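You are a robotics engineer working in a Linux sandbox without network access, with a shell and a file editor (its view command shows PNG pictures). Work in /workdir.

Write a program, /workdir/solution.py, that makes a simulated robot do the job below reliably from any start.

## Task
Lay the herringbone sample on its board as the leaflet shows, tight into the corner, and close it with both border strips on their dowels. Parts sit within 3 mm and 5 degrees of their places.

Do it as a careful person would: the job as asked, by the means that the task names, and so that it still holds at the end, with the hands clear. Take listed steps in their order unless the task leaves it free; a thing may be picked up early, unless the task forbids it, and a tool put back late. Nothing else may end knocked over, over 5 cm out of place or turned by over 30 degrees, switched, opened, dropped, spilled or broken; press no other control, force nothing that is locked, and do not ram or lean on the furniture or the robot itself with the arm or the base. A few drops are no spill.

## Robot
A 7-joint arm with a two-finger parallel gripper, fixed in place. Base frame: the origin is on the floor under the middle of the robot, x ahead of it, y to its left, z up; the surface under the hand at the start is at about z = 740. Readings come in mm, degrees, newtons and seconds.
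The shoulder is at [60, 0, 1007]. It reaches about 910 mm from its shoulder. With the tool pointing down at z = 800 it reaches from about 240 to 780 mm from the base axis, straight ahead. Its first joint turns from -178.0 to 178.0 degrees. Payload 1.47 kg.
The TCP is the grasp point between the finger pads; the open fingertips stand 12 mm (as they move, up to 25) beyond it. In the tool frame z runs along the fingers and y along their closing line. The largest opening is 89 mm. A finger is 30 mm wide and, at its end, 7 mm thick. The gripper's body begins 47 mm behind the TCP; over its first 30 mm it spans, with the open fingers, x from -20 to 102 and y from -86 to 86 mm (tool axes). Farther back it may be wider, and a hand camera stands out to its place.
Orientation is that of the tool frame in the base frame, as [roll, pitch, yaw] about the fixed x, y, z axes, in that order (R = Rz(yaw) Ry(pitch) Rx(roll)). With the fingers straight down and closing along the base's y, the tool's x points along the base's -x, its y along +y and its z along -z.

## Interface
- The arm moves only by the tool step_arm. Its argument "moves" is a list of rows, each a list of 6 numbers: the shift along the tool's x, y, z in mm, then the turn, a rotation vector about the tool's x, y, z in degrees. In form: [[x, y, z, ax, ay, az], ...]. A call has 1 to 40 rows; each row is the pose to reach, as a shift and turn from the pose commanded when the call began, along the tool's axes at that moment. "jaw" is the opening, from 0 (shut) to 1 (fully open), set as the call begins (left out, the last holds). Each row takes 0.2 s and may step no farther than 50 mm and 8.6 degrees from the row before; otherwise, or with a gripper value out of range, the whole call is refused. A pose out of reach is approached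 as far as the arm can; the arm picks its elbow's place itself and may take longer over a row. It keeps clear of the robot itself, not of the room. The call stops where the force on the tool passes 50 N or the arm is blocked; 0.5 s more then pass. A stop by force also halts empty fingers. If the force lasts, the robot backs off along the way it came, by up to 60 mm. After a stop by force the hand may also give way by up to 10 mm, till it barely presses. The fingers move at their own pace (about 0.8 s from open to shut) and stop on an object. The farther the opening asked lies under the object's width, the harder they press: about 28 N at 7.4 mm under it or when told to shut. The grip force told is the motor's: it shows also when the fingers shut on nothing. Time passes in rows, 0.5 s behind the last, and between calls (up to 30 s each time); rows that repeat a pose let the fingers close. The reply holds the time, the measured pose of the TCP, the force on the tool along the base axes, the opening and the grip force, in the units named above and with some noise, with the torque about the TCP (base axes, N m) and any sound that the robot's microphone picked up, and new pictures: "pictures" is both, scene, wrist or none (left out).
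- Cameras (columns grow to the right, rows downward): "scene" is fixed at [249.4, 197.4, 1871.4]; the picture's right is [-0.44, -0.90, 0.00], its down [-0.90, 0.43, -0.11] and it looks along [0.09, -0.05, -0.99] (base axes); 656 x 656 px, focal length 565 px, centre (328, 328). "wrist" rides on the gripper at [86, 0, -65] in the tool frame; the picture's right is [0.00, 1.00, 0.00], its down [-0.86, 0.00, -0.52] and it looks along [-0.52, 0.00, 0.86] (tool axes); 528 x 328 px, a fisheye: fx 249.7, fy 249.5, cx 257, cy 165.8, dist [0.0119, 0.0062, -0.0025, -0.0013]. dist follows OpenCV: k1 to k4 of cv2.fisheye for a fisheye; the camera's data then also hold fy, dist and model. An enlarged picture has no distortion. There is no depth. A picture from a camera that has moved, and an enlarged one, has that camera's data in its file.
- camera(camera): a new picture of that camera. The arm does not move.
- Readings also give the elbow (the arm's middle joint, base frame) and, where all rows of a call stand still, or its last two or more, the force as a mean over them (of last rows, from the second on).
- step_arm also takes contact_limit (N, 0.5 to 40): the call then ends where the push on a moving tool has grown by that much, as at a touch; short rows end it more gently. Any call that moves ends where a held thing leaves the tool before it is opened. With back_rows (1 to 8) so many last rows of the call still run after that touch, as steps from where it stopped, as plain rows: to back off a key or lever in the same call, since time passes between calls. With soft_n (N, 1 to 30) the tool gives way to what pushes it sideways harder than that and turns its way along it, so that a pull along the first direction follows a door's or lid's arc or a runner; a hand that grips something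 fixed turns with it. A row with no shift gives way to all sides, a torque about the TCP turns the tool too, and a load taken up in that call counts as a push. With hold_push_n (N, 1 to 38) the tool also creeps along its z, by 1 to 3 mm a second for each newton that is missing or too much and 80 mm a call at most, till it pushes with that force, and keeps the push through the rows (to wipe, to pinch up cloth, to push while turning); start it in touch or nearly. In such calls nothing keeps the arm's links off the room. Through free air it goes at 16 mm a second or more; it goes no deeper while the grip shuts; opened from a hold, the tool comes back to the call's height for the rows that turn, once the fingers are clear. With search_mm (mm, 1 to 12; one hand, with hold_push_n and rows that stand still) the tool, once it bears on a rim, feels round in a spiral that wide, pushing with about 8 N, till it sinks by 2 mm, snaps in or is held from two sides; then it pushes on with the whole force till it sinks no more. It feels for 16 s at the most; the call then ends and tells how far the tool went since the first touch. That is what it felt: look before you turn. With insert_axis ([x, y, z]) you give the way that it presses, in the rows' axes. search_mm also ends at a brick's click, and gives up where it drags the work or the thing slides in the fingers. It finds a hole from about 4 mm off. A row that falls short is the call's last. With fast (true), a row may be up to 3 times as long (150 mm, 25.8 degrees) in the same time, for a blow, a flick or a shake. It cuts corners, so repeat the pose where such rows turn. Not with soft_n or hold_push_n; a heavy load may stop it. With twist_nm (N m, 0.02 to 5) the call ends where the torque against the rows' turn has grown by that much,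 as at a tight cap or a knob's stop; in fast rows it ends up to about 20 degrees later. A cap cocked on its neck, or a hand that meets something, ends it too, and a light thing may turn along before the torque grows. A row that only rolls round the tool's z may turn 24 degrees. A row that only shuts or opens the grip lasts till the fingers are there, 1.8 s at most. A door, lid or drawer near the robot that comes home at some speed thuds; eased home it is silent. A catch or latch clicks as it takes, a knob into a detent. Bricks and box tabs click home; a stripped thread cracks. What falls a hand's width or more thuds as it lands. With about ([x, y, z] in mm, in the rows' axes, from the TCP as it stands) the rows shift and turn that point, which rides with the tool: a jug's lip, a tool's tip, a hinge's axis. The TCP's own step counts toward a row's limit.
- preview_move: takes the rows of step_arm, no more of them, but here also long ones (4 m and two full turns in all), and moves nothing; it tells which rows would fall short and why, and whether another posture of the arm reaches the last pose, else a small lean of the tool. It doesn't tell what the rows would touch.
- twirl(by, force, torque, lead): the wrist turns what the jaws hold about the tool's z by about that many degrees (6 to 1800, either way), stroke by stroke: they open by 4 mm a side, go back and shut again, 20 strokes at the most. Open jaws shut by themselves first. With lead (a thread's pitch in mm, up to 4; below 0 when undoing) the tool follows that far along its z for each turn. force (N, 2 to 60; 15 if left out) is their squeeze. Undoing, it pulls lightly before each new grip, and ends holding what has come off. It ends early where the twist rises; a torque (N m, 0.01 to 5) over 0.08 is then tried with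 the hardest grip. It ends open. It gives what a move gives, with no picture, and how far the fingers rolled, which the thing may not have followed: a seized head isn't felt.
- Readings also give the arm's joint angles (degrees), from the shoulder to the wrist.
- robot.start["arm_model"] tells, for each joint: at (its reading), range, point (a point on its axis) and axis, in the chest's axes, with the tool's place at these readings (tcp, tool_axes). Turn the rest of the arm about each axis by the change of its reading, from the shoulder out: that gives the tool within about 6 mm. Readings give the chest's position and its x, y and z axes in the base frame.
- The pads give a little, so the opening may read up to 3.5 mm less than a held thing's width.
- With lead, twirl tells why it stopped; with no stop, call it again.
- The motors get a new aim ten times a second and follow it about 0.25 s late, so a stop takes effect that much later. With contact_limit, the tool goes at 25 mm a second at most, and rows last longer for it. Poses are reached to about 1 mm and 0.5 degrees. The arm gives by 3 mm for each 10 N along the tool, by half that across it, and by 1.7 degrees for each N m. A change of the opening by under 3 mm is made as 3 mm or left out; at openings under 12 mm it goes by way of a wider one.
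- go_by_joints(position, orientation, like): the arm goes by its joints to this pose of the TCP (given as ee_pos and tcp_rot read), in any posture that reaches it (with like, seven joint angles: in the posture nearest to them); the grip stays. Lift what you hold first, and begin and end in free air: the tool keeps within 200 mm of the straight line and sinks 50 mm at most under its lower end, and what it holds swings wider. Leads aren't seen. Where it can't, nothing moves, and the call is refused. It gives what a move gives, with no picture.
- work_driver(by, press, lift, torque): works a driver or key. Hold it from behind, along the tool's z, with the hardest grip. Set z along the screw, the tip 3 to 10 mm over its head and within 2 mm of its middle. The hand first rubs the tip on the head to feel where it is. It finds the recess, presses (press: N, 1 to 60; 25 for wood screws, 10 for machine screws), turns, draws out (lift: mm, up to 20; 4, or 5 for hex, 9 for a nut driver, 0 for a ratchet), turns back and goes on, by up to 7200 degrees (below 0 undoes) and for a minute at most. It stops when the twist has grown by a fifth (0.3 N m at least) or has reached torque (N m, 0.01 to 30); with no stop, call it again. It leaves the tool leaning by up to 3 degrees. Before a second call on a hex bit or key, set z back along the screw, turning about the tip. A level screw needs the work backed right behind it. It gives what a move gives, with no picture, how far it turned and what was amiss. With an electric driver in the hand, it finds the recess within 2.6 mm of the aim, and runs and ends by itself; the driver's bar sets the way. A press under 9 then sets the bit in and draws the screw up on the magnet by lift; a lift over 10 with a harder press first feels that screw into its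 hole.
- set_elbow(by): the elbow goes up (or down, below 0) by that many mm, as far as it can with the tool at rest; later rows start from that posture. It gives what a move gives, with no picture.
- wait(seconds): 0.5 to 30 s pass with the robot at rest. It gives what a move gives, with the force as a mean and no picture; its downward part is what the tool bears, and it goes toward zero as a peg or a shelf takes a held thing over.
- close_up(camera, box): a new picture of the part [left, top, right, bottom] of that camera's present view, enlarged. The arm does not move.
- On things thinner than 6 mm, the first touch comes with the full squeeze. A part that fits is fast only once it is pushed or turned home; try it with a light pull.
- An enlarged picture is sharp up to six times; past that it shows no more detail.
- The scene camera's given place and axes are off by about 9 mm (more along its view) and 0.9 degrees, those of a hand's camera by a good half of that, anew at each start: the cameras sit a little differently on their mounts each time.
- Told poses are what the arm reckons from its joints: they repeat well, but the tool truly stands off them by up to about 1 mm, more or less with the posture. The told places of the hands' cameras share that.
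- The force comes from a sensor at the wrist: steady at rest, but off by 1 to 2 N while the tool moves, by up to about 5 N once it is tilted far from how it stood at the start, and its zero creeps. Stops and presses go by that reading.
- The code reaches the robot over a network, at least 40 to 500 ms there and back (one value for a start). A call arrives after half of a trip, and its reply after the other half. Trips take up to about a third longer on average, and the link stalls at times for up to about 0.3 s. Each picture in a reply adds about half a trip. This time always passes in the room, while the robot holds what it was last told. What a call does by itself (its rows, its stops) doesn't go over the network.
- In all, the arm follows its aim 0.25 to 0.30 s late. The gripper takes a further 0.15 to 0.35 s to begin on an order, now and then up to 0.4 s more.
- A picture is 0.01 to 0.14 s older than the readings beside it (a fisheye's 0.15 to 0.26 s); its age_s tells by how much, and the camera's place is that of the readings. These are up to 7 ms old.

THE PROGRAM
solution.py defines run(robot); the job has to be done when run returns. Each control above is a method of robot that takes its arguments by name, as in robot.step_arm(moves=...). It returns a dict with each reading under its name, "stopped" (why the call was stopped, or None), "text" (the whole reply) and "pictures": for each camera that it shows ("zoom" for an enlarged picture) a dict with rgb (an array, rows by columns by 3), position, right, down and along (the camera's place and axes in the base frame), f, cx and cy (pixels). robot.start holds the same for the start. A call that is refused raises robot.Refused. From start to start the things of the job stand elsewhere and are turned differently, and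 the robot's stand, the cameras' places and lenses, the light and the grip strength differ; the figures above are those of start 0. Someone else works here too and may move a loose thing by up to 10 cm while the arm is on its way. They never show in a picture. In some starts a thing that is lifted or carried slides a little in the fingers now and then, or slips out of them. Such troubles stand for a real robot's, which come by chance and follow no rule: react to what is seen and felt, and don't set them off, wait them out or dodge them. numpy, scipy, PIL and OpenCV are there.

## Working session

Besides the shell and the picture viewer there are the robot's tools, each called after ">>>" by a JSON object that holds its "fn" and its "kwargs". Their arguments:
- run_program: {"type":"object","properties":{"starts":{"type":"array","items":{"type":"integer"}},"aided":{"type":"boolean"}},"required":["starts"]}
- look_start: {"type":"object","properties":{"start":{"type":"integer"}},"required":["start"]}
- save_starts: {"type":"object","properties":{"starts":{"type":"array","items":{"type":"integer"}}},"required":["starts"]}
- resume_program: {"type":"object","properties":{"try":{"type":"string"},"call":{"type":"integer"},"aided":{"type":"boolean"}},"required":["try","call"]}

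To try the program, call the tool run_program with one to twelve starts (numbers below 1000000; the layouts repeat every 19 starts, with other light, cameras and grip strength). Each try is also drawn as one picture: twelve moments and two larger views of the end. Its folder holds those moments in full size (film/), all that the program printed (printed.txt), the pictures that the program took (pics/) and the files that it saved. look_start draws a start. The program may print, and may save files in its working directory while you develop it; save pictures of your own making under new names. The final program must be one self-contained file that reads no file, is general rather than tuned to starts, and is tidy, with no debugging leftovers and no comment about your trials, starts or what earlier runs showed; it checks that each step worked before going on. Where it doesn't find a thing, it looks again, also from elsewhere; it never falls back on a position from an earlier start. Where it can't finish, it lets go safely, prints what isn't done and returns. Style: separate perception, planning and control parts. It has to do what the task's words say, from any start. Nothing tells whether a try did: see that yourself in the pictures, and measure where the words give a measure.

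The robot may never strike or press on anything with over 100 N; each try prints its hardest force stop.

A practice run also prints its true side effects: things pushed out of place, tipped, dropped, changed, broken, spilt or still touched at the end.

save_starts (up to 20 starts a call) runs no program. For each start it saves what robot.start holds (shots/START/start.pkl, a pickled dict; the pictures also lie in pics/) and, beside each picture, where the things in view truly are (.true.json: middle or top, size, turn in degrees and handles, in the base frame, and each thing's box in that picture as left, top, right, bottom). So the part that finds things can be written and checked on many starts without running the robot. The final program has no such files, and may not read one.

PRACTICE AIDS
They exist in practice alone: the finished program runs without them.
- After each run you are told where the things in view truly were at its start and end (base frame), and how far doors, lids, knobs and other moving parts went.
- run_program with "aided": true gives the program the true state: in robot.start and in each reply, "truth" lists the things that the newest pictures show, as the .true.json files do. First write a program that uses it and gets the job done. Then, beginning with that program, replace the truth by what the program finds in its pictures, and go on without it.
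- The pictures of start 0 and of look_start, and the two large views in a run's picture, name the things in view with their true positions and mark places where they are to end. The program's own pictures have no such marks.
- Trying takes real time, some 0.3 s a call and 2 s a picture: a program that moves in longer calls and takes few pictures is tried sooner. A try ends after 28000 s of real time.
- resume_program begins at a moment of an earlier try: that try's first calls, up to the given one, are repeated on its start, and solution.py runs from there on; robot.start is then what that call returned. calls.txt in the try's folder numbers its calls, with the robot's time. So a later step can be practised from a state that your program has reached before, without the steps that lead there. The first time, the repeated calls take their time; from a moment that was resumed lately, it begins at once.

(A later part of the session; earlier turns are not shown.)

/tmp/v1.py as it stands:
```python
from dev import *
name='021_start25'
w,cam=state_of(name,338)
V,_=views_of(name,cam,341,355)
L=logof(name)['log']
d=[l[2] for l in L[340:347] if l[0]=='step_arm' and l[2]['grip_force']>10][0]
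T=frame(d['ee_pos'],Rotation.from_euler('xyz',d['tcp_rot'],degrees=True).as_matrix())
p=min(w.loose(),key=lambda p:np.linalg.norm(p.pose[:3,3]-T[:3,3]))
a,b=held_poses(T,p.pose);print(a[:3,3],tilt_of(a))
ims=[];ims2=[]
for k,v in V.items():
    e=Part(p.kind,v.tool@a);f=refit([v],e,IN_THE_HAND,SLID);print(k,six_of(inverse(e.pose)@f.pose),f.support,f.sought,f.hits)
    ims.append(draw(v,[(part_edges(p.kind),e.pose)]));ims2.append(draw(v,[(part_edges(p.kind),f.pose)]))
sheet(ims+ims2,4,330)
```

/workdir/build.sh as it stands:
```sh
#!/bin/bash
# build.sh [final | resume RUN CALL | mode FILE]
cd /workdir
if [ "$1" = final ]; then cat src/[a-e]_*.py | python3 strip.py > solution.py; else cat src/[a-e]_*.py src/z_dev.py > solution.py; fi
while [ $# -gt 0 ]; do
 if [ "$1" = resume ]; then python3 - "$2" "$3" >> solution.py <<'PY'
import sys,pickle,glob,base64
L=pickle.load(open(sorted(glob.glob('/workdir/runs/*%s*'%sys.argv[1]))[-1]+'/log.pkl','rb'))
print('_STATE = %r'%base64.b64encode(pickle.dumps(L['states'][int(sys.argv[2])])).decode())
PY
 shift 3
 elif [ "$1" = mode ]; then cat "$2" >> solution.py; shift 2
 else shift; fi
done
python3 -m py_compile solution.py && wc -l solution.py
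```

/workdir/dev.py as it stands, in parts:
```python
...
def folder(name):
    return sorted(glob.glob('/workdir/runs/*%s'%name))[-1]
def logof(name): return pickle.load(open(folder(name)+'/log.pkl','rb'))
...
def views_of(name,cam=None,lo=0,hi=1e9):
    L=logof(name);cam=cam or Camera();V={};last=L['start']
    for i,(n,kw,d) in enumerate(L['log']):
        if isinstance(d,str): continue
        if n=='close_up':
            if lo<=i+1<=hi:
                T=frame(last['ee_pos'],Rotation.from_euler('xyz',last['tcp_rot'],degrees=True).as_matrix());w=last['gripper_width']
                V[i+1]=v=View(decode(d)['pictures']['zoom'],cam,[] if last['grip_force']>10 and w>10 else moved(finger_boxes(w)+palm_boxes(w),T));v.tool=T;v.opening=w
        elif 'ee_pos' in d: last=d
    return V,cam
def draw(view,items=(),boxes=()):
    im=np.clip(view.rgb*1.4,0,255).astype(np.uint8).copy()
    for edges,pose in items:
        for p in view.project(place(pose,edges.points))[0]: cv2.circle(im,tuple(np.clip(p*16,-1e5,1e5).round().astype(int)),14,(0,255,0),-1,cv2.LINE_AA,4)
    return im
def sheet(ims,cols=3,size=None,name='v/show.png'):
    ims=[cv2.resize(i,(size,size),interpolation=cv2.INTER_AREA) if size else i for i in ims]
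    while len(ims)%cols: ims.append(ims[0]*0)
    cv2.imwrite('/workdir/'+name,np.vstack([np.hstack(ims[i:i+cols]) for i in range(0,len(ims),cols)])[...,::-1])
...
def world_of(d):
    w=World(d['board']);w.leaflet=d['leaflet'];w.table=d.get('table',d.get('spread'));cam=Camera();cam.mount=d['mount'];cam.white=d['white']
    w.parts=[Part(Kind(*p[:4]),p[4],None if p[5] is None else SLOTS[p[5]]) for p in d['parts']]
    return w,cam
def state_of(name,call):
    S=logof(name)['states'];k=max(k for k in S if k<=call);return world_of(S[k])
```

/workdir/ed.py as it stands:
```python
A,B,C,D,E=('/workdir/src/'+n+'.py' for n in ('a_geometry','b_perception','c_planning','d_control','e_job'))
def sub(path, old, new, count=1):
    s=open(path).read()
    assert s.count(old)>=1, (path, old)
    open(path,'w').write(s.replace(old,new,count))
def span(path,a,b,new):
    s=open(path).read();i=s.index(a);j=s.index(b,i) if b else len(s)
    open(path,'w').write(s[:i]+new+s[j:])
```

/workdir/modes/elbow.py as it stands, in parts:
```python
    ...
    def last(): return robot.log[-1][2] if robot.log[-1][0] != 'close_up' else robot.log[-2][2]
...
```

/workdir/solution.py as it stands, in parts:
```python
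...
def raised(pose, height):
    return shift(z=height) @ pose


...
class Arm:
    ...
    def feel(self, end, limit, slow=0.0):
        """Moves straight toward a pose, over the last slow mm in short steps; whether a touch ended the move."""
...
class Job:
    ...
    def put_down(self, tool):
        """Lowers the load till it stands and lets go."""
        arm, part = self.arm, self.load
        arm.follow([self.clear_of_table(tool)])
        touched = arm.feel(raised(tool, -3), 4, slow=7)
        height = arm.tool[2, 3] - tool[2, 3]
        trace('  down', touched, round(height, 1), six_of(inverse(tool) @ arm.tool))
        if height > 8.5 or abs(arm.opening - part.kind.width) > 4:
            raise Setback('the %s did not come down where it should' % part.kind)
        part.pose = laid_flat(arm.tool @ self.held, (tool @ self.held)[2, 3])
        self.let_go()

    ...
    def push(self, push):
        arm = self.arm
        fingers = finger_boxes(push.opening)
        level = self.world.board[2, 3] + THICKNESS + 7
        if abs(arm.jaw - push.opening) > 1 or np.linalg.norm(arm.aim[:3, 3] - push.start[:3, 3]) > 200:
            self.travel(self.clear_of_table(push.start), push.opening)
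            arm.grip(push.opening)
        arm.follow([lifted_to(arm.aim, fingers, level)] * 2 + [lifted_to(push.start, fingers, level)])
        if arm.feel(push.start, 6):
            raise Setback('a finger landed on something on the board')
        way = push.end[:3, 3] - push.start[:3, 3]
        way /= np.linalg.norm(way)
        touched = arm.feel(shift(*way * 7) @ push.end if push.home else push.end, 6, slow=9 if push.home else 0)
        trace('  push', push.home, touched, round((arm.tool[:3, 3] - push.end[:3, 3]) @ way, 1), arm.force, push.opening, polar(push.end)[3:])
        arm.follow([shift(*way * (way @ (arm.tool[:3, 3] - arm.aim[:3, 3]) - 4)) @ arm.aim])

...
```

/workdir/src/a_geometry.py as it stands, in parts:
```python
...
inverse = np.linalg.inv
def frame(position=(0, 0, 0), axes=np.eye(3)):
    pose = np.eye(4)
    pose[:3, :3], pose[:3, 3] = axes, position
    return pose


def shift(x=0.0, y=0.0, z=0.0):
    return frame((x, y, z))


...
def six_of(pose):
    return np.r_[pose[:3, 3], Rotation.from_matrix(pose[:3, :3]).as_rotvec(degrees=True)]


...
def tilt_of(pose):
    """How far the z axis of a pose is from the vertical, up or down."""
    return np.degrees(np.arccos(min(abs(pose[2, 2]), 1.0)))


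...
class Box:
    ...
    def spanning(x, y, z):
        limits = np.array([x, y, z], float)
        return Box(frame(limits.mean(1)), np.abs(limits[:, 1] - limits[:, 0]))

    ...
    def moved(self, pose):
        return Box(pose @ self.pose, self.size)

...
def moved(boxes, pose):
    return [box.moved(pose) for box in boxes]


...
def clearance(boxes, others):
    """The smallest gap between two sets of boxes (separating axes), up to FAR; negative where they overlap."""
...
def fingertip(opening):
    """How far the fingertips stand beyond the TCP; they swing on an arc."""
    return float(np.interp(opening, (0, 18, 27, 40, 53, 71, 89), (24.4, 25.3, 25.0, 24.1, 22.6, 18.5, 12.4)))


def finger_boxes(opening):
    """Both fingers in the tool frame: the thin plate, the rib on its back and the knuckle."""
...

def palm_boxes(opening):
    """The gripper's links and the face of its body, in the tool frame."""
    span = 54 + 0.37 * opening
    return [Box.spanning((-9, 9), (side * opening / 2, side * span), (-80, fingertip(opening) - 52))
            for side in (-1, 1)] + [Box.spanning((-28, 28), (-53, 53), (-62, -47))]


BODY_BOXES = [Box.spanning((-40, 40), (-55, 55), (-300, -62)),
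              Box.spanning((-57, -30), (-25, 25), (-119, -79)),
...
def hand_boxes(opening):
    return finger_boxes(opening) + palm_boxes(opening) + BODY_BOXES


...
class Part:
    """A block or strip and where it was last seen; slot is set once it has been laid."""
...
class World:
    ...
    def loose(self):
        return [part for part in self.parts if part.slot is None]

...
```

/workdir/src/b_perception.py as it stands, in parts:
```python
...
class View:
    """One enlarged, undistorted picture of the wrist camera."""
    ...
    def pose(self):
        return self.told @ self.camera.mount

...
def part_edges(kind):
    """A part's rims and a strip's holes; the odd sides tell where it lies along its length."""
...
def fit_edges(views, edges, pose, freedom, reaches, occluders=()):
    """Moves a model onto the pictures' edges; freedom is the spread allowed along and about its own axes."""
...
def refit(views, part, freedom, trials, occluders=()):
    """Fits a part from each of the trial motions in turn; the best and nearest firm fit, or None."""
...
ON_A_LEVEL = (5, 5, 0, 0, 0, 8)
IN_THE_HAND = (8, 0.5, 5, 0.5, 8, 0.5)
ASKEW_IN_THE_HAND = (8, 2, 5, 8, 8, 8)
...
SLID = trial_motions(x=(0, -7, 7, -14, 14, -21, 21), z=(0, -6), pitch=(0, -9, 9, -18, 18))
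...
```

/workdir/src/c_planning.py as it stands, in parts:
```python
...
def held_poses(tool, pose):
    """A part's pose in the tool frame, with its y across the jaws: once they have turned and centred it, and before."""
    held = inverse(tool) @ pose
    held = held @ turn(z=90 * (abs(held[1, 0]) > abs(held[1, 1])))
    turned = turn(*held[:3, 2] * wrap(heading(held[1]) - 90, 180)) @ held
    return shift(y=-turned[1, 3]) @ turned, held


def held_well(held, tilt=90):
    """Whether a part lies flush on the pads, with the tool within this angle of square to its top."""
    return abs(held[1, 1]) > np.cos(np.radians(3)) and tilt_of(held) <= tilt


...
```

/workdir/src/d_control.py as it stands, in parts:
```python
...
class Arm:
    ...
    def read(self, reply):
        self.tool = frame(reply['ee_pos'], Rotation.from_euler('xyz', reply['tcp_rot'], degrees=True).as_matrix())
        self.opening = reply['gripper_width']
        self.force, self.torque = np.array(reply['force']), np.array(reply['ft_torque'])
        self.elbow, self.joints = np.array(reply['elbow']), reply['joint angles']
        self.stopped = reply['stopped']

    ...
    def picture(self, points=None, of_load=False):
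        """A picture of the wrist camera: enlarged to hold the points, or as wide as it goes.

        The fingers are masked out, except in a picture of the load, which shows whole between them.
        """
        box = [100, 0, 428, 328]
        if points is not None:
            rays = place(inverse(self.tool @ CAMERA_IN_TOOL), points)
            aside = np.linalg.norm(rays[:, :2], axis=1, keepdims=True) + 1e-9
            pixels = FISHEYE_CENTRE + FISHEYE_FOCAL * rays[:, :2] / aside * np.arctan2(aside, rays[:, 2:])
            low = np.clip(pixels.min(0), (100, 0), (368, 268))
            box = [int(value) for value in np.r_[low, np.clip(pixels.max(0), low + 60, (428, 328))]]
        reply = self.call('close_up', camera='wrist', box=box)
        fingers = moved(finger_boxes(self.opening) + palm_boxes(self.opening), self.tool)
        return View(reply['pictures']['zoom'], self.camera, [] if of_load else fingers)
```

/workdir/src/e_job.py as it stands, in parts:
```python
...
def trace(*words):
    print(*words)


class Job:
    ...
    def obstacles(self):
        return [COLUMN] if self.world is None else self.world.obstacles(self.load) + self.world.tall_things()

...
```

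View /workdir/v/show.png

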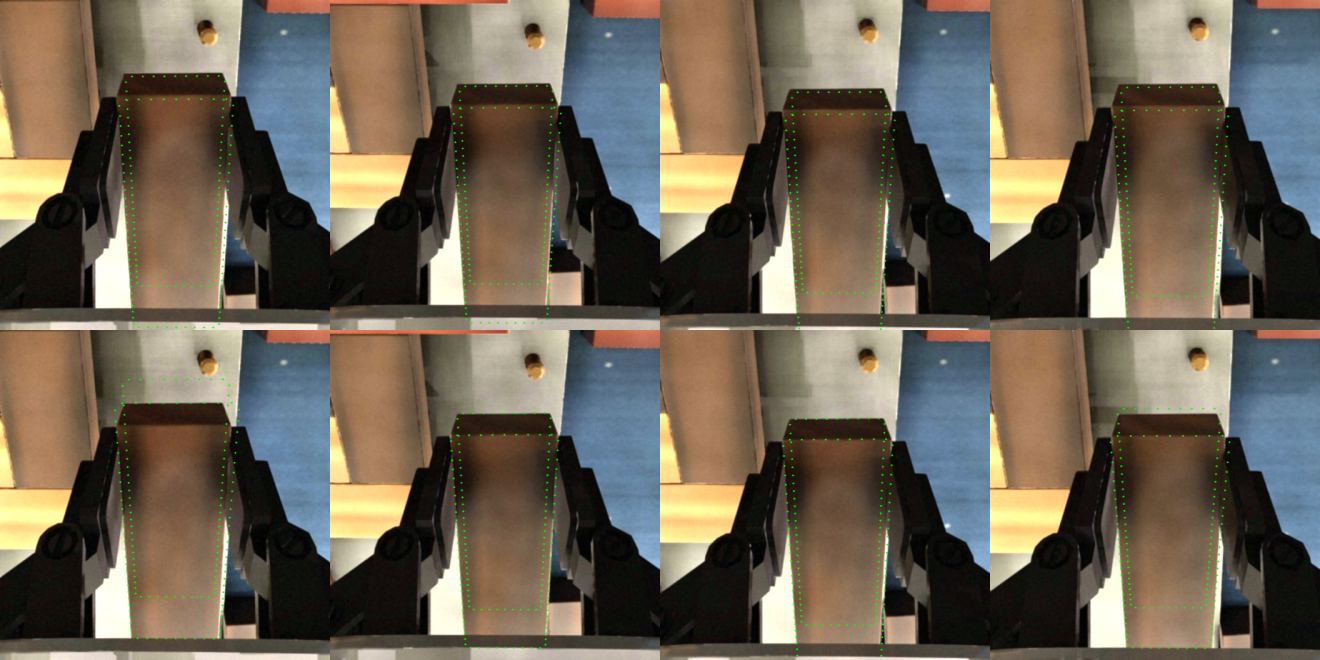

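```bash
cd /workdir && cat > /tmp/e1.py <<'EOF'
from ed import *
sub(A,'''def palm_boxes(opening):
    """The gripper's links and the face of its body, in the tool frame."""
    span = 54 + 0.37 * opening
    return [Box.spanning((-9, 9), (side * opening / 2, side * span), (-80, fingertip(opening) - 52))
            for side in (-1, 1)] + [Box.spanning((-28, 28), (-53, 53), (-62, -47))]


BODY_BOXES = [Box''','''def link_boxes(opening):
    """The links that carry the fingers, in the tool frame."""
    span = 54 + 0.37 * opening
    return [Box.spanning((-9, 9), (side * opening / 2, side * span), (-80, fingertip(opening) - 52))
            for side in (-1, 1)]


PALM = Box.spanning((-28, 28), (-53, 53), (-62, -47))
BODY_BOXES = [Box''')
sub(A,'finger_boxes(opening) + palm_boxes(opening) + BODY_BOXES','finger_boxes(opening) + link_boxes(opening) + [PALM] + BODY_BOXES')
sub(D,'''        fingers = moved(finger_boxes(self.opening) + palm_boxes(self.opening), self.tool)
        return View(reply['pictures']['zoom'], self.camera, [] if of_load else fingers)''','''        fingers = [] if of_load else finger_boxes(self.opening) + link_boxes(self.opening)
        return View(reply['pictures']['zoom'], self.camera, moved(fingers + [PALM], self.tool))''')
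sub(D,'The fingers are masked out, except in a picture of the load, which shows whole between them.','The hand is masked out, but not the fingers in a picture of the load, which shows between them.')
sub('/workdir/dev.py',"[] if last['grip_force']>10 and w>10 else moved(finger_boxes(w)+palm_boxes(w),T)","moved([PALM]+([] if last['grip_force']>10 and w>10 else finger_boxes(w)+link_boxes(w)),T)")
EOF
python3 /tmp/e1.py; grep -n palm_boxes src/*.py; python3 /tmp/v1.py; cat > t_hold.py <<'EOF'
from dev import *
import re
for name in sys.argv[1:]:
    T=open(folder(name)+'/trace.txt').read();L=logof(name)['log']
    _,cam=state_of(name,100)
    for k in map(int,re.findall(r'\[(\d+)\]   hold',T)):
        S=logof(name)['states'];k0=max(c for c in S if c<=k);w,_=world_of(S[k0])
        d=[l[2] for l in L[k0:k] if l[0]=='step_arm' and l[2]['grip_force']>10 and l[2]['gripper_width']>10][0]
        t=frame(d['ee_pos'],Rotation.from_euler('xyz',d['tcp_rot'],degrees=True).as_matrix())
        p=min(w.loose(),key=lambda p:clearance([p.box],[Box(t@shift(z=20),np.ones(3))]))
        a,b=held_poses(t,p.pose);v=views_of(name,cam,k,k)[0][k]
        e=Part(p.kind,v.tool@a);f=refit([v],e,IN_THE_HAND if held_well(a) else ASKEW_IN_THE_HAND,SLID)
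        s=f and six_of(inverse(e.pose)@f.pose)
        if f is None or np.linalg.norm(s)>2.5: print(name,k,p.kind,a[:3,3],round(tilt_of(a)),s,f and round(f.support,2),f and f.sought,f and f.hits)
EOF
python3 t_hold.py 021_start21 021_start33 021_start36 021_start25
```

```text
[-39.    0.   12.4] 12.200000000000031
347 [-2.  -0.   2.6  0.1 -1.6  0.5] 0.8823529411764706 [21  0 21  9] [20  0 16  9]
350 [-0.7 -0.7 -0.4  0.1 -0.6  0.2] 0.9622641509433962 [22  0 22  9] [21  0 21  9]
353 [-1.6 -0.5  1.1  0.1 -1.3  0.3] 0.9433962264150944 [22  0 22  9] [22  0 19  9]
355 [-0.9 -0.9 -1.3  0.1 -0.1 -0. ] 0.9090909090909091 [23  0 23  9] [21  0 20  9]
021_start21 43 long oak block [ 0.2  0.  21.2] 0 [-1.7  1.5 -1.3 -0.4  0.4  0.3] 0.92 [29  9 29  9] [24  9 28  9]
021_start21 104 square walnut block [ 0.2  0.  20.3] 0 [ 2.3 -1.5 -2.   0.1 -0.5 -0.2] 0.97 [9 9 9 9] [9 9 8 9]
021_start21 106 square walnut block [ 0.2  0.  20.3] 0 [ 2.  -1.2 -1.4  0.1 -0.3 -0. ] 0.97 [9 9 9 9] [9 9 8 9]
021_start21 164 square oak block [ 0.6  0.  20.9] 0 [-2.2  1.1 -1.2 -0.1  0.4 -0. ] 0.97 [9 9 9 9] [8 9 9 9]
021_start21 394 long oak block [ 0.9  0.  21.4] 0 [-2.   1.7 -4.2 -0.1  0.5  0. ] 0.97 [29  9 29  9] [27  9 29  9]
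021_start21 398 long oak block [ 0.9  0.  21.4] 0 [-1.6  0.6 -4.  -0.1  0.5  0.1] 0.99 [29  9 29  9] [28  9 29  9]
021_start21 574 square oak block [ 0.1  0.  20.8] 0 [-1.8  0.8 -1.4 -0.   1.3  0. ] 0.94 [9 9 9 9] [8 9 8 9]
021_start33 92 square walnut block [-0.3  0.  20.7] 0 [-1.9 -0.1 -2.7  0.   1.2  0. ] 0.97 [9 9 9 9] [9 8 9 9]
021_start33 95 square walnut block [-0.3  0.  20.7] 0 [-1.9 -0.1 -2.3  0.1  1.2  0. ] 1.0 [9 9 9 9] [9 9 9 9]
021_start33 157 square oak block [-0.5  0.  20.6] 0 [-1.8  0.  -1.7 -0.   1.2 -0. ] 0.92 [9 9 9 9] [8 9 7 9]
021_start36 96 square walnut block [ 1.   0.  21.4] 0 [ 2.7  0.3 -2.5  0.1 -1.  -0. ] 0.97 [9 9 9 9] [9 9 8 9]
021_start36 98 square walnut block [ 1.   0.  21.4] 0 [ 2.9  0.7 -2.1 -0.  -0.8 -0.1] 0.97 [9 9 9 9] [9 9 8 9]
021_start36 128 long oak block [-0.1  0.  20.4] 0 [ 4.8  0.   0.2  0.1  3.1 -0.8] 0.78 [29  9 29  9] [25  8 17  9]
021_start36 166 square oak block [ 0.3  0.  20.3] 0 [ 2.1 -0.2 -1.5  0.1 -0.7  0. ] 0.97 [9 9 9 9] [8 9 9 9]
021_start36 481 square walnut block [ 1.4  0.  20.7] 0 [ 3.1 -0.  -1.5 -0.  -0.4  0.1] 0.97 [9 9 9 9] [8 9 9 9]
021_start25 89 square walnut block [-1.5  0.  20.7] 0 [ 1.2 -0.5 -2.6  0.1 -1.3 -0.1] 0.94 [9 9 9 9] [9 9 9 7]
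021_start25 347 long walnut block [-39.    0.   12.4] 12 [-2.  -0.   2.6  0.1 -1.6  0.5] 0.88 [21  0 21  9] [20  0 16  9]
021_start25 422 long oak block [ 3.8  0.  41.4] 50 [-24.   -0.7   2.5  -3.5  -0.1  -0.5] 0.89 [29  9 29  9] [23  9 27  9]
021_start25 424 long oak block [ 3.8  0.  41.4] 50 [-24.7  -0.5   2.1  -3.5   0.4  -0.3] 0.96 [29  9 29  9] [28  9 27  9]
021_start25 436 long oak block [ 1.   0.  21.2] 0 [ 2.5 -1.1  0.   0.1 -0.3 -0.1] 0.97 [29  9 29  9] [28  9 28  9]
021_start25 667 border strip [ 0.9  0.  26.5] 6 [-1.8 -0.6  1.7  0.1  0.7  0. ] 0.96 [50 13 50 20] [49 13 49 17]
```

```bash
cd /workdir && cat > strip.py <<'EOF'
import sys, ast, re
src = sys.stdin.read(); lines = src.split('\n'); drop = set()
for node in ast.walk(ast.parse(src)):
    if isinstance(node, ast.Expr):
        v = node.value.body if isinstance(node.value, ast.IfExp) else node.value
        if isinstance(v, ast.Call) and getattr(v.func, 'id', '') == 'trace':
            drop |= set(range(node.lineno, node.end_lineno + 1))
    if isinstance(node, ast.FunctionDef) and node.name == 'trace':
        drop |= set(range(node.lineno, node.end_lineno + 3))
out = '\n'.join(l for i, l in enumerate(lines, 1) if i not in drop)
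assert 'trace' not in out
sys.stdout.write(out)
EOF
cat > /tmp/e1.py <<'EOF'
from ed import *
sub(E,"        touched = arm.feel(raised(tool, -3), 4, slow=7)","        arm.feel(raised(tool, -3), 4, slow=7)")
sub(E,"trace('  down', touched,","trace('  down', arm.stopped is not None,")
sub(E,"        touched = arm.feel(shift(*way * 7)","        arm.feel(shift(*way * 7)")
sub(E,"trace('  push', push.home, touched,","trace('  push', push.home, arm.stopped is not None,")
EOF
python3 /tmp/e1.py; ./build.sh final; awk 'length>120' solution.py; python3 -m pyflakes solution.py; ./build.sh
```

```text
1945 solution.py
    """The fit of a part that should lie in its slot, or None. Joints between like woods hardly show and are left out."""
    """A part's fit with any tilt and, with a bonus as the likelier case, its fit on the nearest level that can bear it."""
    """Whether a part at this pose is in its slot. It can't be deeper in the corner, so that way only counts as error."""
        rows = self.line(start, split, max(4.0, np.linalg.norm(way) / 20)) + (self.line(split, end, 1.5) if slow else [])
2023 solution.py
python3.13: No module named pyflakes
```

>>> {"fn": "run_program", "kwargs": {"starts": [26,28,32,22]}}

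```text
start 26: the program ran to its end; ended at 1381 s after 673 calls; force stops 0; side effects: none; picture: runs/022_start26/film.png
truly, at the start (base frame, mm): long oak block middle [405.0, 391.0, 749.0], turned 98.0 degrees; square walnut block middle [571.0, -236.0, 749.0], turned 94.0 degrees; long walnut block middle [398.0, -332.0, 749.0], turned -82.0 degrees; long oak block middle [509.0, 457.0, 749.0], turned -97.0 degrees; square oak block middle [519.0, 226.0, 749.0], turned -142.0 degrees; short walnut block middle [554.0, -162.0, 749.0], turned 12.0 degrees; long walnut block middle [491.0, -353.0, 749.0], turned -93.0 degrees; long oak block middle [645.0, 372.0, 749.0], turned -16.0 degrees; short oak block middle [392.0, 256.0, 749.0], turned -71.0 degrees; long walnut block middle [708.0, -415.0, 749.0], turned -130.0 degrees; long walnut block middle [645.0, -253.0, 749.0], turned -83.0 degrees; long oak block middle [816.0, 358.0, 749.0], turned 130.0 degrees; short walnut block middle [426.0, -172.0, 749.0], turned -73.0 degrees; short oak block middle [519.0, 316.0, 749.0], turned -98.0 degrees; square walnut block middle [734.0, -244.0, 749.0], turned -54.0 degrees; square oak block middle [643.0, 240.0, 749.0], turned 53.0 degrees
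truly, at the end (base frame, mm): long oak block middle [576.0, 11.0, 761.0], turned 90.0 degrees; square walnut block middle [656.0, 11.0, 761.0], turned 90.0 degrees; long walnut block middle [576.0, 131.0, 761.0], turned 0.0 degrees; long oak block middle [656.0, 91.0, 761.0], turned -90.0 degrees; square oak block middle [497.0, 131.0, 761.0], turned -180.0 degrees; short walnut block middle [477.0, 12.0, 761.0], turned 0.0 degrees; long walnut block middle [536.0, 91.0, 761.0], turned 0.0 degrees; long oak block middle [616.0, 51.0, 761.0], turned 90.0 degrees; short oak block middle [457.0, 111.0, 761.0], turned -90.0 degrees; long walnut block middle [616.0, -68.0, 761.0], turned 180.0 degrees; long walnut block middle [497.0, 51.0, 761.0], turned 0.0 degrees; long oak block middle [536.0, -29.0, 761.0], turned -90.0 degrees; short walnut block middle [636.0, -28.0, 761.0], turned 0.0 degrees; short oak block middle [496.0, -48.0, 761.0], turned 90.0 degrees; square walnut block middle [457.0, -28.0, 761.0], turned 0.0 degrees; square oak block middle [457.0, -68.0, 761.0], turned 0.0 degrees
Taking stock again: the short walnut block is not where it was.
The sample is laid and closed with both border strips.
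calls 673 cpu 31

start 28: the program ran to its end; ended at 1138 s after 639 calls; force stops 0; side effects: none; picture: runs/022_start28/film.png
truly, at the start (base frame, mm): long oak block middle [409.0, 537.0, 749.0], turned -90.0 degrees; square walnut block middle [752.0, -220.0, 749.0], turned 112.0 degrees; long walnut block middle [448.0, -415.0, 749.0], turned -61.0 degrees; long oak block middle [413.0, 346.0, 749.0], turned -70.0 degrees; square oak block middle [659.0, 218.0, 749.0], turned 83.0 degrees; short walnut block middle [449.0, -178.0, 749.0], turned 104.0 degrees; long walnut block middle [790.0, -347.0, 749.0], turned -14.0 degrees; long oak block middle [511.0, 464.0, 749.0], turned -93.0 degrees; short oak block middle [386.0, 242.0, 749.0], turned 172.0 degrees; long walnut block middle [533.0, -326.0, 749.0], turned -91.0 degrees; long walnut block middle [605.0, -340.0, 749.0], turned -97.0 degrees; long oak block middle [640.0, 448.0, 749.0], turned -84.0 degrees; short walnut block middle [403.0, -302.0, 749.0], turned 174.0 degrees; short oak block middle [608.0, 308.0, 749.0], turned -32.0 degrees; square walnut block middle [579.0, -190.0, 749.0], turned -170.0 degrees; square oak block middle [378.0, 99.0, 749.0], turned -62.0 degrees
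truly, at the end (base frame, mm): long oak block middle [656.0, 91.0, 761.0], turned -90.0 degrees; square walnut block middle [457.0, -28.0, 761.0], turned -180.0 degrees; long walnut block middle [576.0, 131.0, 761.0], turned 0.0 degrees; long oak block middle [576.0, 11.0, 761.0], turned -90.0 degrees; square oak block middle [497.0, 131.0, 761.0], turned 0.0 degrees; short walnut block middle [636.0, -28.0, 761.0], turned 180.0 degrees; long walnut block middle [616.0, -68.0, 761.0], turned 0.0 degrees; long oak block middle [616.0, 51.0, 761.0], turned -90.0 degrees; short oak block middle [457.0, 111.0, 761.0], turned -90.0 degrees; long walnut block middle [496.0, 51.0, 761.0], turned 0.0 degrees; long walnut block middle [537.0, 91.0, 761.0], turned 0.0 degrees; long oak block middle [536.0, -29.0, 761.0], turned 90.0 degrees; short walnut block middle [477.0, 12.0, 761.0], turned -180.0 degrees; short oak block middle [497.0, -48.0, 761.0], turned -90.0 degrees; square walnut block middle [656.0, 11.0, 761.0], turned 180.0 degrees; square oak block middle [457.0, -67.0, 761.0], turned -90.0 degrees
Taking stock again: the fingers missed the long walnut block.
The sample is laid and closed with both border strips.
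calls 639 cpu 30

start 32: the program ran to its end; ended at 1282 s after 702 calls; force stops 0; side effects: none; picture: runs/022_start32/film.png
truly, at the start (base frame, mm): long oak block middle [254.0, 482.0, 749.0], turned -102.0 degrees; square walnut block middle [346.0, -116.0, 749.0], turned 74.0 degrees; long walnut block middle [243.0, -337.0, 749.0], turned 77.0 degrees; long oak block middle [333.0, 488.0, 749.0], turned -91.0 degrees; square oak block middle [223.0, 140.0, 749.0], turned -66.0 degrees; short walnut block middle [261.0, -136.0, 749.0], turned -114.0 degrees; long walnut block middle [332.0, -282.0, 749.0], turned -68.0 degrees; long oak block middle [405.0, 415.0, 749.0], turned -84.0 degrees; short oak block middle [229.0, 292.0, 749.0], turned -90.0 degrees; long walnut block middle [639.0, -274.0, 749.0], turned 162.0 degrees; long walnut block middle [459.0, -291.0, 749.0], turned -83.0 degrees; long oak block middle [469.0, 507.0, 749.0], turned -89.0 degrees; short walnut block middle [463.0, -126.0, 749.0], turned -113.0 degrees; short oak block middle [319.0, 292.0, 749.0], turned -96.0 degrees; square walnut block middle [582.0, 118.0, 749.0], turned -74.0 degrees; square oak block middle [404.0, 279.0, 749.0], turned 3.0 degrees
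truly, at the end (base frame, mm): long oak block middle [506.0, 141.0, 761.0], turned -90.0 degrees; square walnut block middle [506.0, 61.0, 761.0], turned 90.0 degrees; long walnut block middle [346.0, 101.0, 761.0], turned -180.0 degrees; long oak block middle [466.0, 101.0, 761.0], turned -90.0 degrees; square oak block middle [307.0, -17.0, 761.0], turned -90.0 degrees; short walnut block middle [327.0, 62.0, 761.0], turned 0.0 degrees; long walnut block middle [386.0, 141.0, 761.0], turned 0.0 degrees; long oak block middle [386.0, 21.0, 761.0], turned -90.0 degrees; short oak block middle [347.0, 1.0, 761.0], turned -90.0 degrees; long walnut block middle [426.0, 181.0, 761.0], turned 180.0 degrees; long walnut block middle [466.0, -18.0, 761.0], turned 0.0 degrees; long oak block middle [426.0, 61.0, 761.0], turned -90.0 degrees; short walnut block middle [486.0, 22.0, 761.0], turned 180.0 degrees; short oak block middle [307.0, 161.0, 761.0], turned -90.0 degrees; square walnut block middle [307.0, 22.0, 761.0], turned -90.0 degrees; square oak block middle [347.0, 181.0, 761.0], turned 0.0 degrees
Taking stock again: the arm was stopped (stopped in row 9: the held thing left the tool; the commanded pose is now the measured one).
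Taking stock again: the arm was stopped (stopped in row 4: the held thing left the tool; the commanded pose is now the measured one).
Taking stock again: the right border strip would not go onto its dowels.
The sample is laid and closed with both border strips.
calls 702 cpu 39

start 22: the program ran to its end; ended at 1161 s after 666 calls; force stops 0; side effects: none; picture: runs/022_start22/film.png
truly, at the start (base frame, mm): long oak block middle [302.0, 439.0, 749.0], turned -96.0 degrees; square walnut block middle [563.0, -241.0, 749.0], turned 50.0 degrees; long walnut block middle [309.0, -267.0, 749.0], turned -84.0 degrees; long oak block middle [372.0, 411.0, 749.0], turned -97.0 degrees; square oak block middle [365.0, 303.0, 749.0], turned 172.0 degrees; short walnut block middle [285.0, -136.0, 749.0], turned 126.0 degrees; long walnut block middle [372.0, -380.0, 749.0], turned -93.0 degrees; long oak block middle [443.0, 463.0, 749.0], turned -90.0 degrees; short oak block middle [281.0, 303.0, 749.0], turned -125.0 degrees; long walnut block middle [445.0, -369.0, 749.0], turned -88.0 degrees; long walnut block middle [637.0, -326.0, 749.0], turned 175.0 degrees; long oak block middle [455.0, 297.0, 749.0], turned -75.0 degrees; short walnut block middle [406.0, -236.0, 749.0], turned 116.0 degrees; short oak block middle [305.0, 204.0, 749.0], turned 175.0 degrees; square walnut block middle [497.0, -170.0, 749.0], turned 106.0 degrees; square oak block middle [631.0, 115.0, 749.0], turned 105.0 degrees
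truly, at the end (base frame, mm): long oak block middle [556.0, 91.0, 761.0], turned -90.0 degrees; square walnut block middle [556.0, 11.0, 761.0], turned 90.0 degrees; long walnut block middle [437.0, 91.0, 761.0], turned 0.0 degrees; long oak block middle [516.0, 51.0, 761.0], turned -90.0 degrees; square oak block middle [397.0, 131.0, 761.0], turned 90.0 degrees; short walnut block middle [376.0, 12.0, 761.0], turned 180.0 degrees; long walnut block middle [396.0, 51.0, 761.0], turned 0.0 degrees; long oak block middle [476.0, 11.0, 761.0], turned -90.0 degrees; short oak block middle [397.0, -48.0, 761.0], turned 90.0 degrees; long walnut block middle [516.0, -68.0, 761.0], turned 0.0 degrees; long walnut block middle [476.0, 131.0, 761.0], turned 180.0 degrees; long oak block middle [436.0, -29.0, 761.0], turned 90.0 degrees; short walnut block middle [536.0, -28.0, 761.0], turned 180.0 degrees; short oak block middle [357.0, 111.0, 761.0], turned -90.0 degrees; square walnut block middle [357.0, -28.0, 761.0], turned 90.0 degrees; square oak block middle [357.0, -67.0, 761.0], turned 90.0 degrees
Taking stock again: the square walnut block is not where it was.
Taking stock again: the long walnut block is not where it was.
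The sample is laid and closed with both border strips.
calls 666 cpu 40
```

```bash
cd /workdir && cp solution.py good_022.py && for s in 26 28 32 22; do echo == $s; grep -B4 -A4 "Taking stock" runs/022_start$s/trace.txt | grep -v candidate | cut -c1-170; grep -E "inspect|seat" runs/022_start$s/trace.txt | cut -c1-200; done
```

```text
== 26
[413]   push True True 0.3 [-0.8  0.6 -0.1] 0.0 [-86.4  -0.    0. ]
[417]   laid long oak block at row 4, column 4 [0.  0.5 0. ] -0.3785159005022791 1.0
[417] short walnut block at row 5, column 4 1
[417]   pick short walnut block 19.0 [ 553.6 -161.8  749.5    0.     0.    12. ] cost 0.0 [519.5 -18.2 770.1  30.2   0.    0. ]
[419] Taking stock again: the short walnut block is not where it was.
[426]   search around [ 553.6 -161.8  759. ] missing []
[426] short walnut block at row 5, column 4 2
[426]   pick short walnut block 19.0 [ 572.6 -235.2  749.5    0.     0.    17.1] cost 0.0 [564.  -24.6 770.1  41.7   0.    0. ]
[428]   sight short walnut block [0.2 0.7 0.1] 1.0
[556]   inspect [(10, array([ 1. , -0.5]), 1.0)]
[569]   seat True [  0.2  -0.1 -15.3   0.1   0.1  -0. ] [-0.1  0.5 -1.4] [0.9 0.2 0. ]
[575]   seat True [  1.3   1.1 -15.2   0.1   0.2  -0. ] [-0.2  0.8 -1.1] [0.2 0.3 0. ]
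[581]   seat True [  0.6   0.4 -17.1   0.1   0.2   0. ] [-0.3  0.4 -1. ] [ 0.  -0.3  0. ]
[587]   seat True [ -0.3   0.7 -15.4  -0.2   0.    0. ] [-0.6 -0.4 -0.2] [0.5 0.5 0.2]
[593]   seat False [ -0.    1.1 -10.7   0.    0.1   0. ] [ 2.2  1.5 -0.5] [-0.2 -1.2  0. ]
[594]   seat False [ 0.4  1.1 -9.   0.   0.1  0. ] [ 2.6  1.  -0.7] [ 0.7 -1.1 -0.5]
[619]   inspect [(9, array([0., 0.]), 1.0), (10, array([ 0.9, -1. ]), 1.0)]
[638]   inspect [(9, array([0. , 0.1]), 1.0)]
[650]   seat False [  0.3   0.1 -10.7  -0.1   0.    0.1] [ 0.3  0.1 -1.4] [-1.2 -0.2  0. ]
[651]   seat False [ 0.3 -0.1 -9.8 -0.1  0.   0.1] [ 0.1  0.3 -1.1] [-0.7 -0.2  0.3]
[673]   inspect []
== 28
[169] long walnut block at row 3, column 2 1
[169]   pick long walnut block 19.0 [ 533.8 -325.7  749.5    0.     0.    89.4] cost 0.0 [575.  -34.5 770.1 -56.1   0.    0. ]
[172]   sight long walnut block [ 0.4 -0.5  0.1] 0.97
[175] width 0.0
[175] Taking stock again: the fingers missed the long walnut block.
[182]   search around [ 534.3 -325.3  759. ] missing []
[182] long walnut block at row 3, column 2 2
[182]   pick long walnut block 19.0 [ 605.3 -339.1  749.5    0.     0.    83.2] cost 0.0 [642.1 -31.9 770.1 -65.    0.    0. ]
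[185]   sight long walnut block [ 0.1 -0.2  0. ] 1.0
[546]   inspect [(10, array([ 0. , -0.8]), 0.95)]
[559]   seat False [  0.2  -0.1 -11.5  -0.1  -0.1  -0. ] [-0.4  0.2 -1.2] [ 0.3 -0.1  0. ]
[560]   seat False [ 0.1 -0.3 -9.9 -0.1 -0.1 -0. ] [-0.6  0.2 -1. ] [ 0.2 -0.3  0. ]
[583]   inspect [(10, array([ 0.4, -0.9]), 1.0)]
[605]   inspect [(10, array([-0.1, -0.7]), 0.98)]
[617]   seat False [  0.6  -0.3 -10.5   0.2  -0.1   0.1] [-0.6  0.3 -1.6] [0.3 0.3 0. ]
[618]   seat False [ 0.6  0.  -9.2  0.2 -0.   0.1] [-0.7  0.1 -1.5] [0.5 0.2 0. ]
[639]   inspect []
== 32
[184]   laid square oak block at row 5, column 1 [-0.2  0.   0. ] -0.02597957171735743 1.0
[184] long walnut block at row 3, column 2 1
[184]   pick long walnut block 19.0 [ 331.2 -281.7  749.5    0.     0.   112.4] cost 0.0 [391.1 -46.1 770.1 -21.5   0.    0. ]
[187]   sight long walnut block [-0.9  0.1  0.1] 0.99
[192] Taking stock again: the arm was stopped (stopped in row 9: the held thing left the tool; the commanded pose is now the measured one).
[200]   search around [ 399.2 -165.4  759. ] missing ['square oak block']
[200]   search 1.4 None
[214] missing ['square oak block']
[221]   search around [210.2 127.  759. ] missing []
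--
[376]   laid long walnut block at row 4, column 3 [-0.8 -0.8  0. ] 0.36984292879384384 1.0
[376] long walnut block at row 1, column 6 1
[376]   pick long walnut block 19.0 [ 459.  -291.9  749.5    0.     0.    97.3] cost 0.0 [494.3 -36.2 770.1 -46.5   0.    0. ]
[379]   sight long walnut block [ 0.1 -0.5  0. ] 1.0
[384] Taking stock again: the arm was stopped (stopped in row 4: the held thing left the tool; the commanded pose is now the measured one).
[392]   search around [ 470.8 -204.   759. ] missing []
[392] long walnut block at row 1, column 6 2
[392]   pick long walnut block 19.0 [ 465.5 -253.9  749.5    0.     0.   108.9] cost 0.0 [478.4 -32.  770.1 -39.    0.    0. ]
[394]   sight long walnut block [-0.2 -0.1  0.1] 0.99
--
[634]   sight border strip [-0.7  0.2 -0. ] 1.0
[641]   hold [-0.5  0.4  2.3 -0.1  0.7 -0. ] 0.93 24.0
[643]   hold [ 0.3  0.2  0.2 -0.   0.2 -0.1] 0.95 24.0
[647]   hold [-0.6  1.2  5.4 -0.1  2.3 -0.4] 0.85 24.0
[647] Taking stock again: the right border strip would not go onto its dowels.
[660]   search around [ 400.9 -180.8  759. ] missing []
[660] right border strip 2
[666]   inspect []
[666]   pick border strip 19.0 [ 401.1 -181.4  749.5    0.     0.    17.6] cost 0.0 [391.9 -27.2 776.6  44.8   0.    0. ]
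[592]   inspect []
[608]   seat False [  0.2  -0.1 -10.6  -0.2  -0.1  -0.1] [-0.2  0.1 -0.8] [0.2 0.2 0. ]
[609]   seat False [ 0.4 -0.1 -9.7 -0.2 -0.1 -0.1] [-0.1  0.1 -0.8] [0.2 0.4 0.1]
[631]   inspect []
[666]   inspect []
[679]   seat False [ -0.2   0.2 -11.1   0.1   0.2  -0.1] [ 0.3  0.4 -1. ] [-0.4 -0.1  0. ]
[680]   seat False [  0.1   0.1 -10.2   0.1   0.2  -0.1] [ 0.2  0.2 -0.1] [-0.1 -0.1  0. ]
[702]   inspect []
== 22
[78]   push True True 1.0 [ 0.1 -0.6 -0.1] 0.0 [-13.1   0.    0. ]
[82]   laid long walnut block at row 2, column 1 [-0.2 -0.5  0. ] -0.03489840456289528 0.91
[82] square walnut block at row 1, column 4 1
[82]   pick square walnut block 19.0 [ 495.7 -170.6  749.5    0.     0.   107.3] cost 0.0 [467.9 -21.4 770.1  38.6  -0.    0. ]
[84] Taking stock again: the square walnut block is not where it was.
[91]   search around [ 495.7 -170.6  759. ] missing []
[91] square walnut block at row 1, column 4 2
[91]   pick square walnut block 19.0 [ 561.8 -240.8  749.5    0.     0.   139.5] cost 0.0 [556.6 -25.6 770.1 -14.8  -0.   -0. ]
[93]   sight square walnut block [-0.2  0.   0.4] 1.0
--
[310]   push True True 1.3 [-0.5 -0.2 -0.3] 22.0 [-22.9   0.    0. ]
[314]   laid short oak block at row 6, column 1 [-0.4  0.   0. ] -0.13685549771659566 1.0
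[314] long walnut block at row 4, column 3 1
[314]   pick long walnut block 19.0 [ 370.9 -380.5  749.5    0.     0.    87.4] cost 0.0 [491.3 -50.7 770.1 -41.8   0.    0. ]
[317] Taking stock again: the long walnut block is not where it was.
[324]   search around [ 370.9 -380.5  759. ] missing []
[324] long walnut block at row 4, column 3 2
[324]   pick long walnut block 19.0 [ 371.2 -380.8  749.5    0.     0.    87.5] cost 0.0 [491.8 -50.7 770.1 -41.8  -0.   -0. ]
[326]   sight long walnut block [0.4 0.1 0.1] 0.95
[563]   inspect [(10, array([ 0.4, -1. ]), 0.96), (9, array([-0.5,  0.1]), 1.0)]
[575]   seat False [  1.4  -0.3 -10.9  -0.2  -0.1  -0.1] [ 0.7 -0.2 -0.5] [-0.1  0.2  0.1]
[576]   seat False [  1.7   0.  -11.9  -0.2  -0.1  -0.1] [ 0.8 -0.2 -0.7] [-0.1  0.2  0.1]
[605]   inspect [(10, array([ 0.3, -1. ]), 0.95), (14, array([ 0.1, -1.1]), 1.0), (9, array([ 0. , -0.1]), 1.0)]
[627]   inspect [(10, array([ 0.2, -1. ]), 0.95), (14, array([ 0.3, -1.2]), 1.0)]
[639]   seat False [ -0.3  -0.1 -11.   -0.2  -0.1  -0.1] [ 0.5  0.2 -0.8] [-0.3  0.2 -0.2]
[640]   seat False [ 0.1  0.1 -8.6 -0.2 -0.1 -0.1] [ 0.4  0.1 -0.9] [-0.1  0.2 -0.3]
[666]   inspect [(12, array([ 0.2, -0.2]), 1.0), (14, array([ 0. , -1.3]), 1.0)]
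```

```bash
cd /workdir && sed -n '/^\[556\]/,/^\[612\]/p' runs/022_start26/trace.txt | cut -c1-150; cat > /tmp/v1.py <<'EOF'
from dev import *
name='022_start22'
w,cam=state_of(name,317)
V,_=views_of(name,cam,317,326)
ims=[]
for k in (317,326):
    v=V[k];p=min(w.loose(),key=lambda p:np.linalg.norm(p.pose[:2,3]-(371,-380)))
    f=fit_edges([v],part_edges(p.kind),p.pose,ON_A_LEVEL,(5.,3.,1.5),w.obstacles(p))
    print(k,f.sought,f.hits,f.firm,six_of(inverse(p.pose)@f.pose))
    ims.append(draw(v,[(part_edges(p.kind),f.pose)]))
name='022_start26'
w,cam=state_of(name,560)
V,_=views_of(name,cam,560,592)
print(V.keys())
ims+=[draw(v) for k,v in V.items()][:4]
sheet(ims,3,420)
EOF
python3 /tmp/v1.py
```

```text
[556]   inspect [(10, array([ 1. , -0.5]), 1.0)]
[556]   pick border strip 19.0 [ 495.3 -450.   749.5    0.     0.   178.8] cost 0.0 [631.8 -45.4 776.6  44.2  -0.    0. ]
[558]   sight border strip [-0.4 -0.5  0.1] 0.99
[565]   hold [-1.1 -0.3  0.9  0.1  0.2 -0. ] 0.95 24.1
[568]   above [-0.5 -0.1 -0.2  0.1 -0.  -0. ] [-0.2  0.6 -1.3] [-1.  -0.3  0.3]
[569]   seat True [  0.2  -0.1 -15.3   0.1   0.1  -0. ] [-0.1  0.5 -1.4] [0.9 0.2 0. ]
[571]   hold [ 0.1 -0.2 -0.1  0.   0.1 -0. ] 0.95 24.1
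[574]   above [ 0.2  0.5  0.1  0.1  0.1 -0. ] [-0.2  0.3 -1.3] [-0.3 -0.3  0.4]
[575]   seat True [  1.3   1.1 -15.2   0.1   0.2  -0. ] [-0.2  0.8 -1.1] [0.2 0.3 0. ]
[577]   hold [-0.4 -0.   0.1  0.   0.  -0. ] 0.94 24.1
[580]   above [ 1.   0.4 -0.2  0.1  0.2  0. ] [-0.8  0.5 -1.2] [-0.6  0.2  0.3]
[581]   seat True [  0.6   0.4 -17.1   0.1   0.2   0. ] [-0.3  0.4 -1. ] [ 0.  -0.3  0. ]
[583]   hold [ 0.   0.3 -0.  -0.   0.1  0. ] 0.95 24.1
[586]   above [ 0.1  1.3  0.  -0.2 -0.1  0. ] [ 0.1  0.1 -1.3] [-0.9  0.   0.1]
[587]   seat True [ -0.3   0.7 -15.4  -0.2   0.    0. ] [-0.6 -0.4 -0.2] [0.5 0.5 0.2]
[589]   hold [ 0.2 -0.7 -0.1  0.1  0.2  0. ] 0.95 24.1
[592]   above [-0.3  0.1  0.  -0.3  0.1  0. ] [ 0.   0.3 -1.1] [-0.5  0.2  0.3]
[593]   seat False [ -0.    1.1 -10.7   0.    0.1   0. ] [ 2.2  1.5 -0.5] [-0.2 -1.2  0. ]
[594]   seat False [ 0.4  1.1 -9.   0.   0.1  0. ] [ 2.6  1.  -0.7] [ 0.7 -1.1 -0.5]
[599]   press 12 True -0.6 [-0.1  0.3 -0.6]
[603]   press 12 True -0.5 [-0.1  0.7 -0.6]
[607]   press 12 True -0.5 [-0.1  0.6 -0.6]
[610]   laid near border strip [0.3 1.2 0. ] 0.08142814131191756 0.87
[610] right border strip 1
[619]   inspect [(9, array([0., 0.]), 1.0), (10, array([ 0.9, -1. ]), 1.0)]
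[619]   pick border strip 19.0 [716.4 461.2 749.5   0.    0.  177.5] cost 30.0 [798.7  35.3 772.7 -37.8  -0.  -30. ]
[621]   sight border strip [ 0.1  0.5 -0. ] 1.0
[627]   hold [ 0.5 -0.7  1.3  0.1  0.4  0. ] 0.94 24.1
[627]   park [ 580.   400.   749.5    0.    -0.  -142.4]
[629]   down True 1.4 [ 1.3 -0.2 -0.9 -0.1  0.2  0. ]
[630] right border strip 2
[638]   inspect [(9, array([0. , 0.1]), 1.0)]
[638]   pick border strip 19.0 [ 580.5  400.6  749.5   -0.    -0.  -142.5] cost 0.0 [664.8  37.6 776.6  -0.1   0.    0. ]
[640]   sight border strip [-0.   1.2 -0.1] 0.96
[646]   hold [-0.8 -0.   1.3 -0.   0.4 -0.1] 0.94 24.1
[649]   above [ 0.5  0.1 -0.3  0.   0.   0.3] [ 0.2  0.2 -1.2] [-0.2  0.3  0.4]
[650]   seat False [  0.3   0.1 -10.7  -0.1   0.    0.1] [ 0.3  0.1 -1.4] [-1.2 -0.2  0. ]
[651]   seat False [ 0.3 -0.1 -9.8 -0.1  0.   0.1] [ 0.1  0.3 -1.1] [-0.7 -0.2  0.3]
[657]   press 12 True -0.7 [ 0.2  0.6 -0.5]
[661]   press 12 True -0.9 [-1.3  0.5  2.7]
[665]   press 12 True -0.6 [-0.2  0.6 -0.4]
[668]   laid right border strip [ 0.1 -0.3  0. ] 0.010662113160520903 0.92
[673]   inspect []
[673] The sample is laid and closed with both border strips.
317 [29  9 29  9] [29  9 29  3] False [ 0.3 -0.2  0.   0.   0.   0.2]
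326 [29  9 29  9] [29  9 29  5] True [ 0.1 -0.2  0.   0.   0.   0.2]
dict_keys([565, 571, 577, 583, 589])
```

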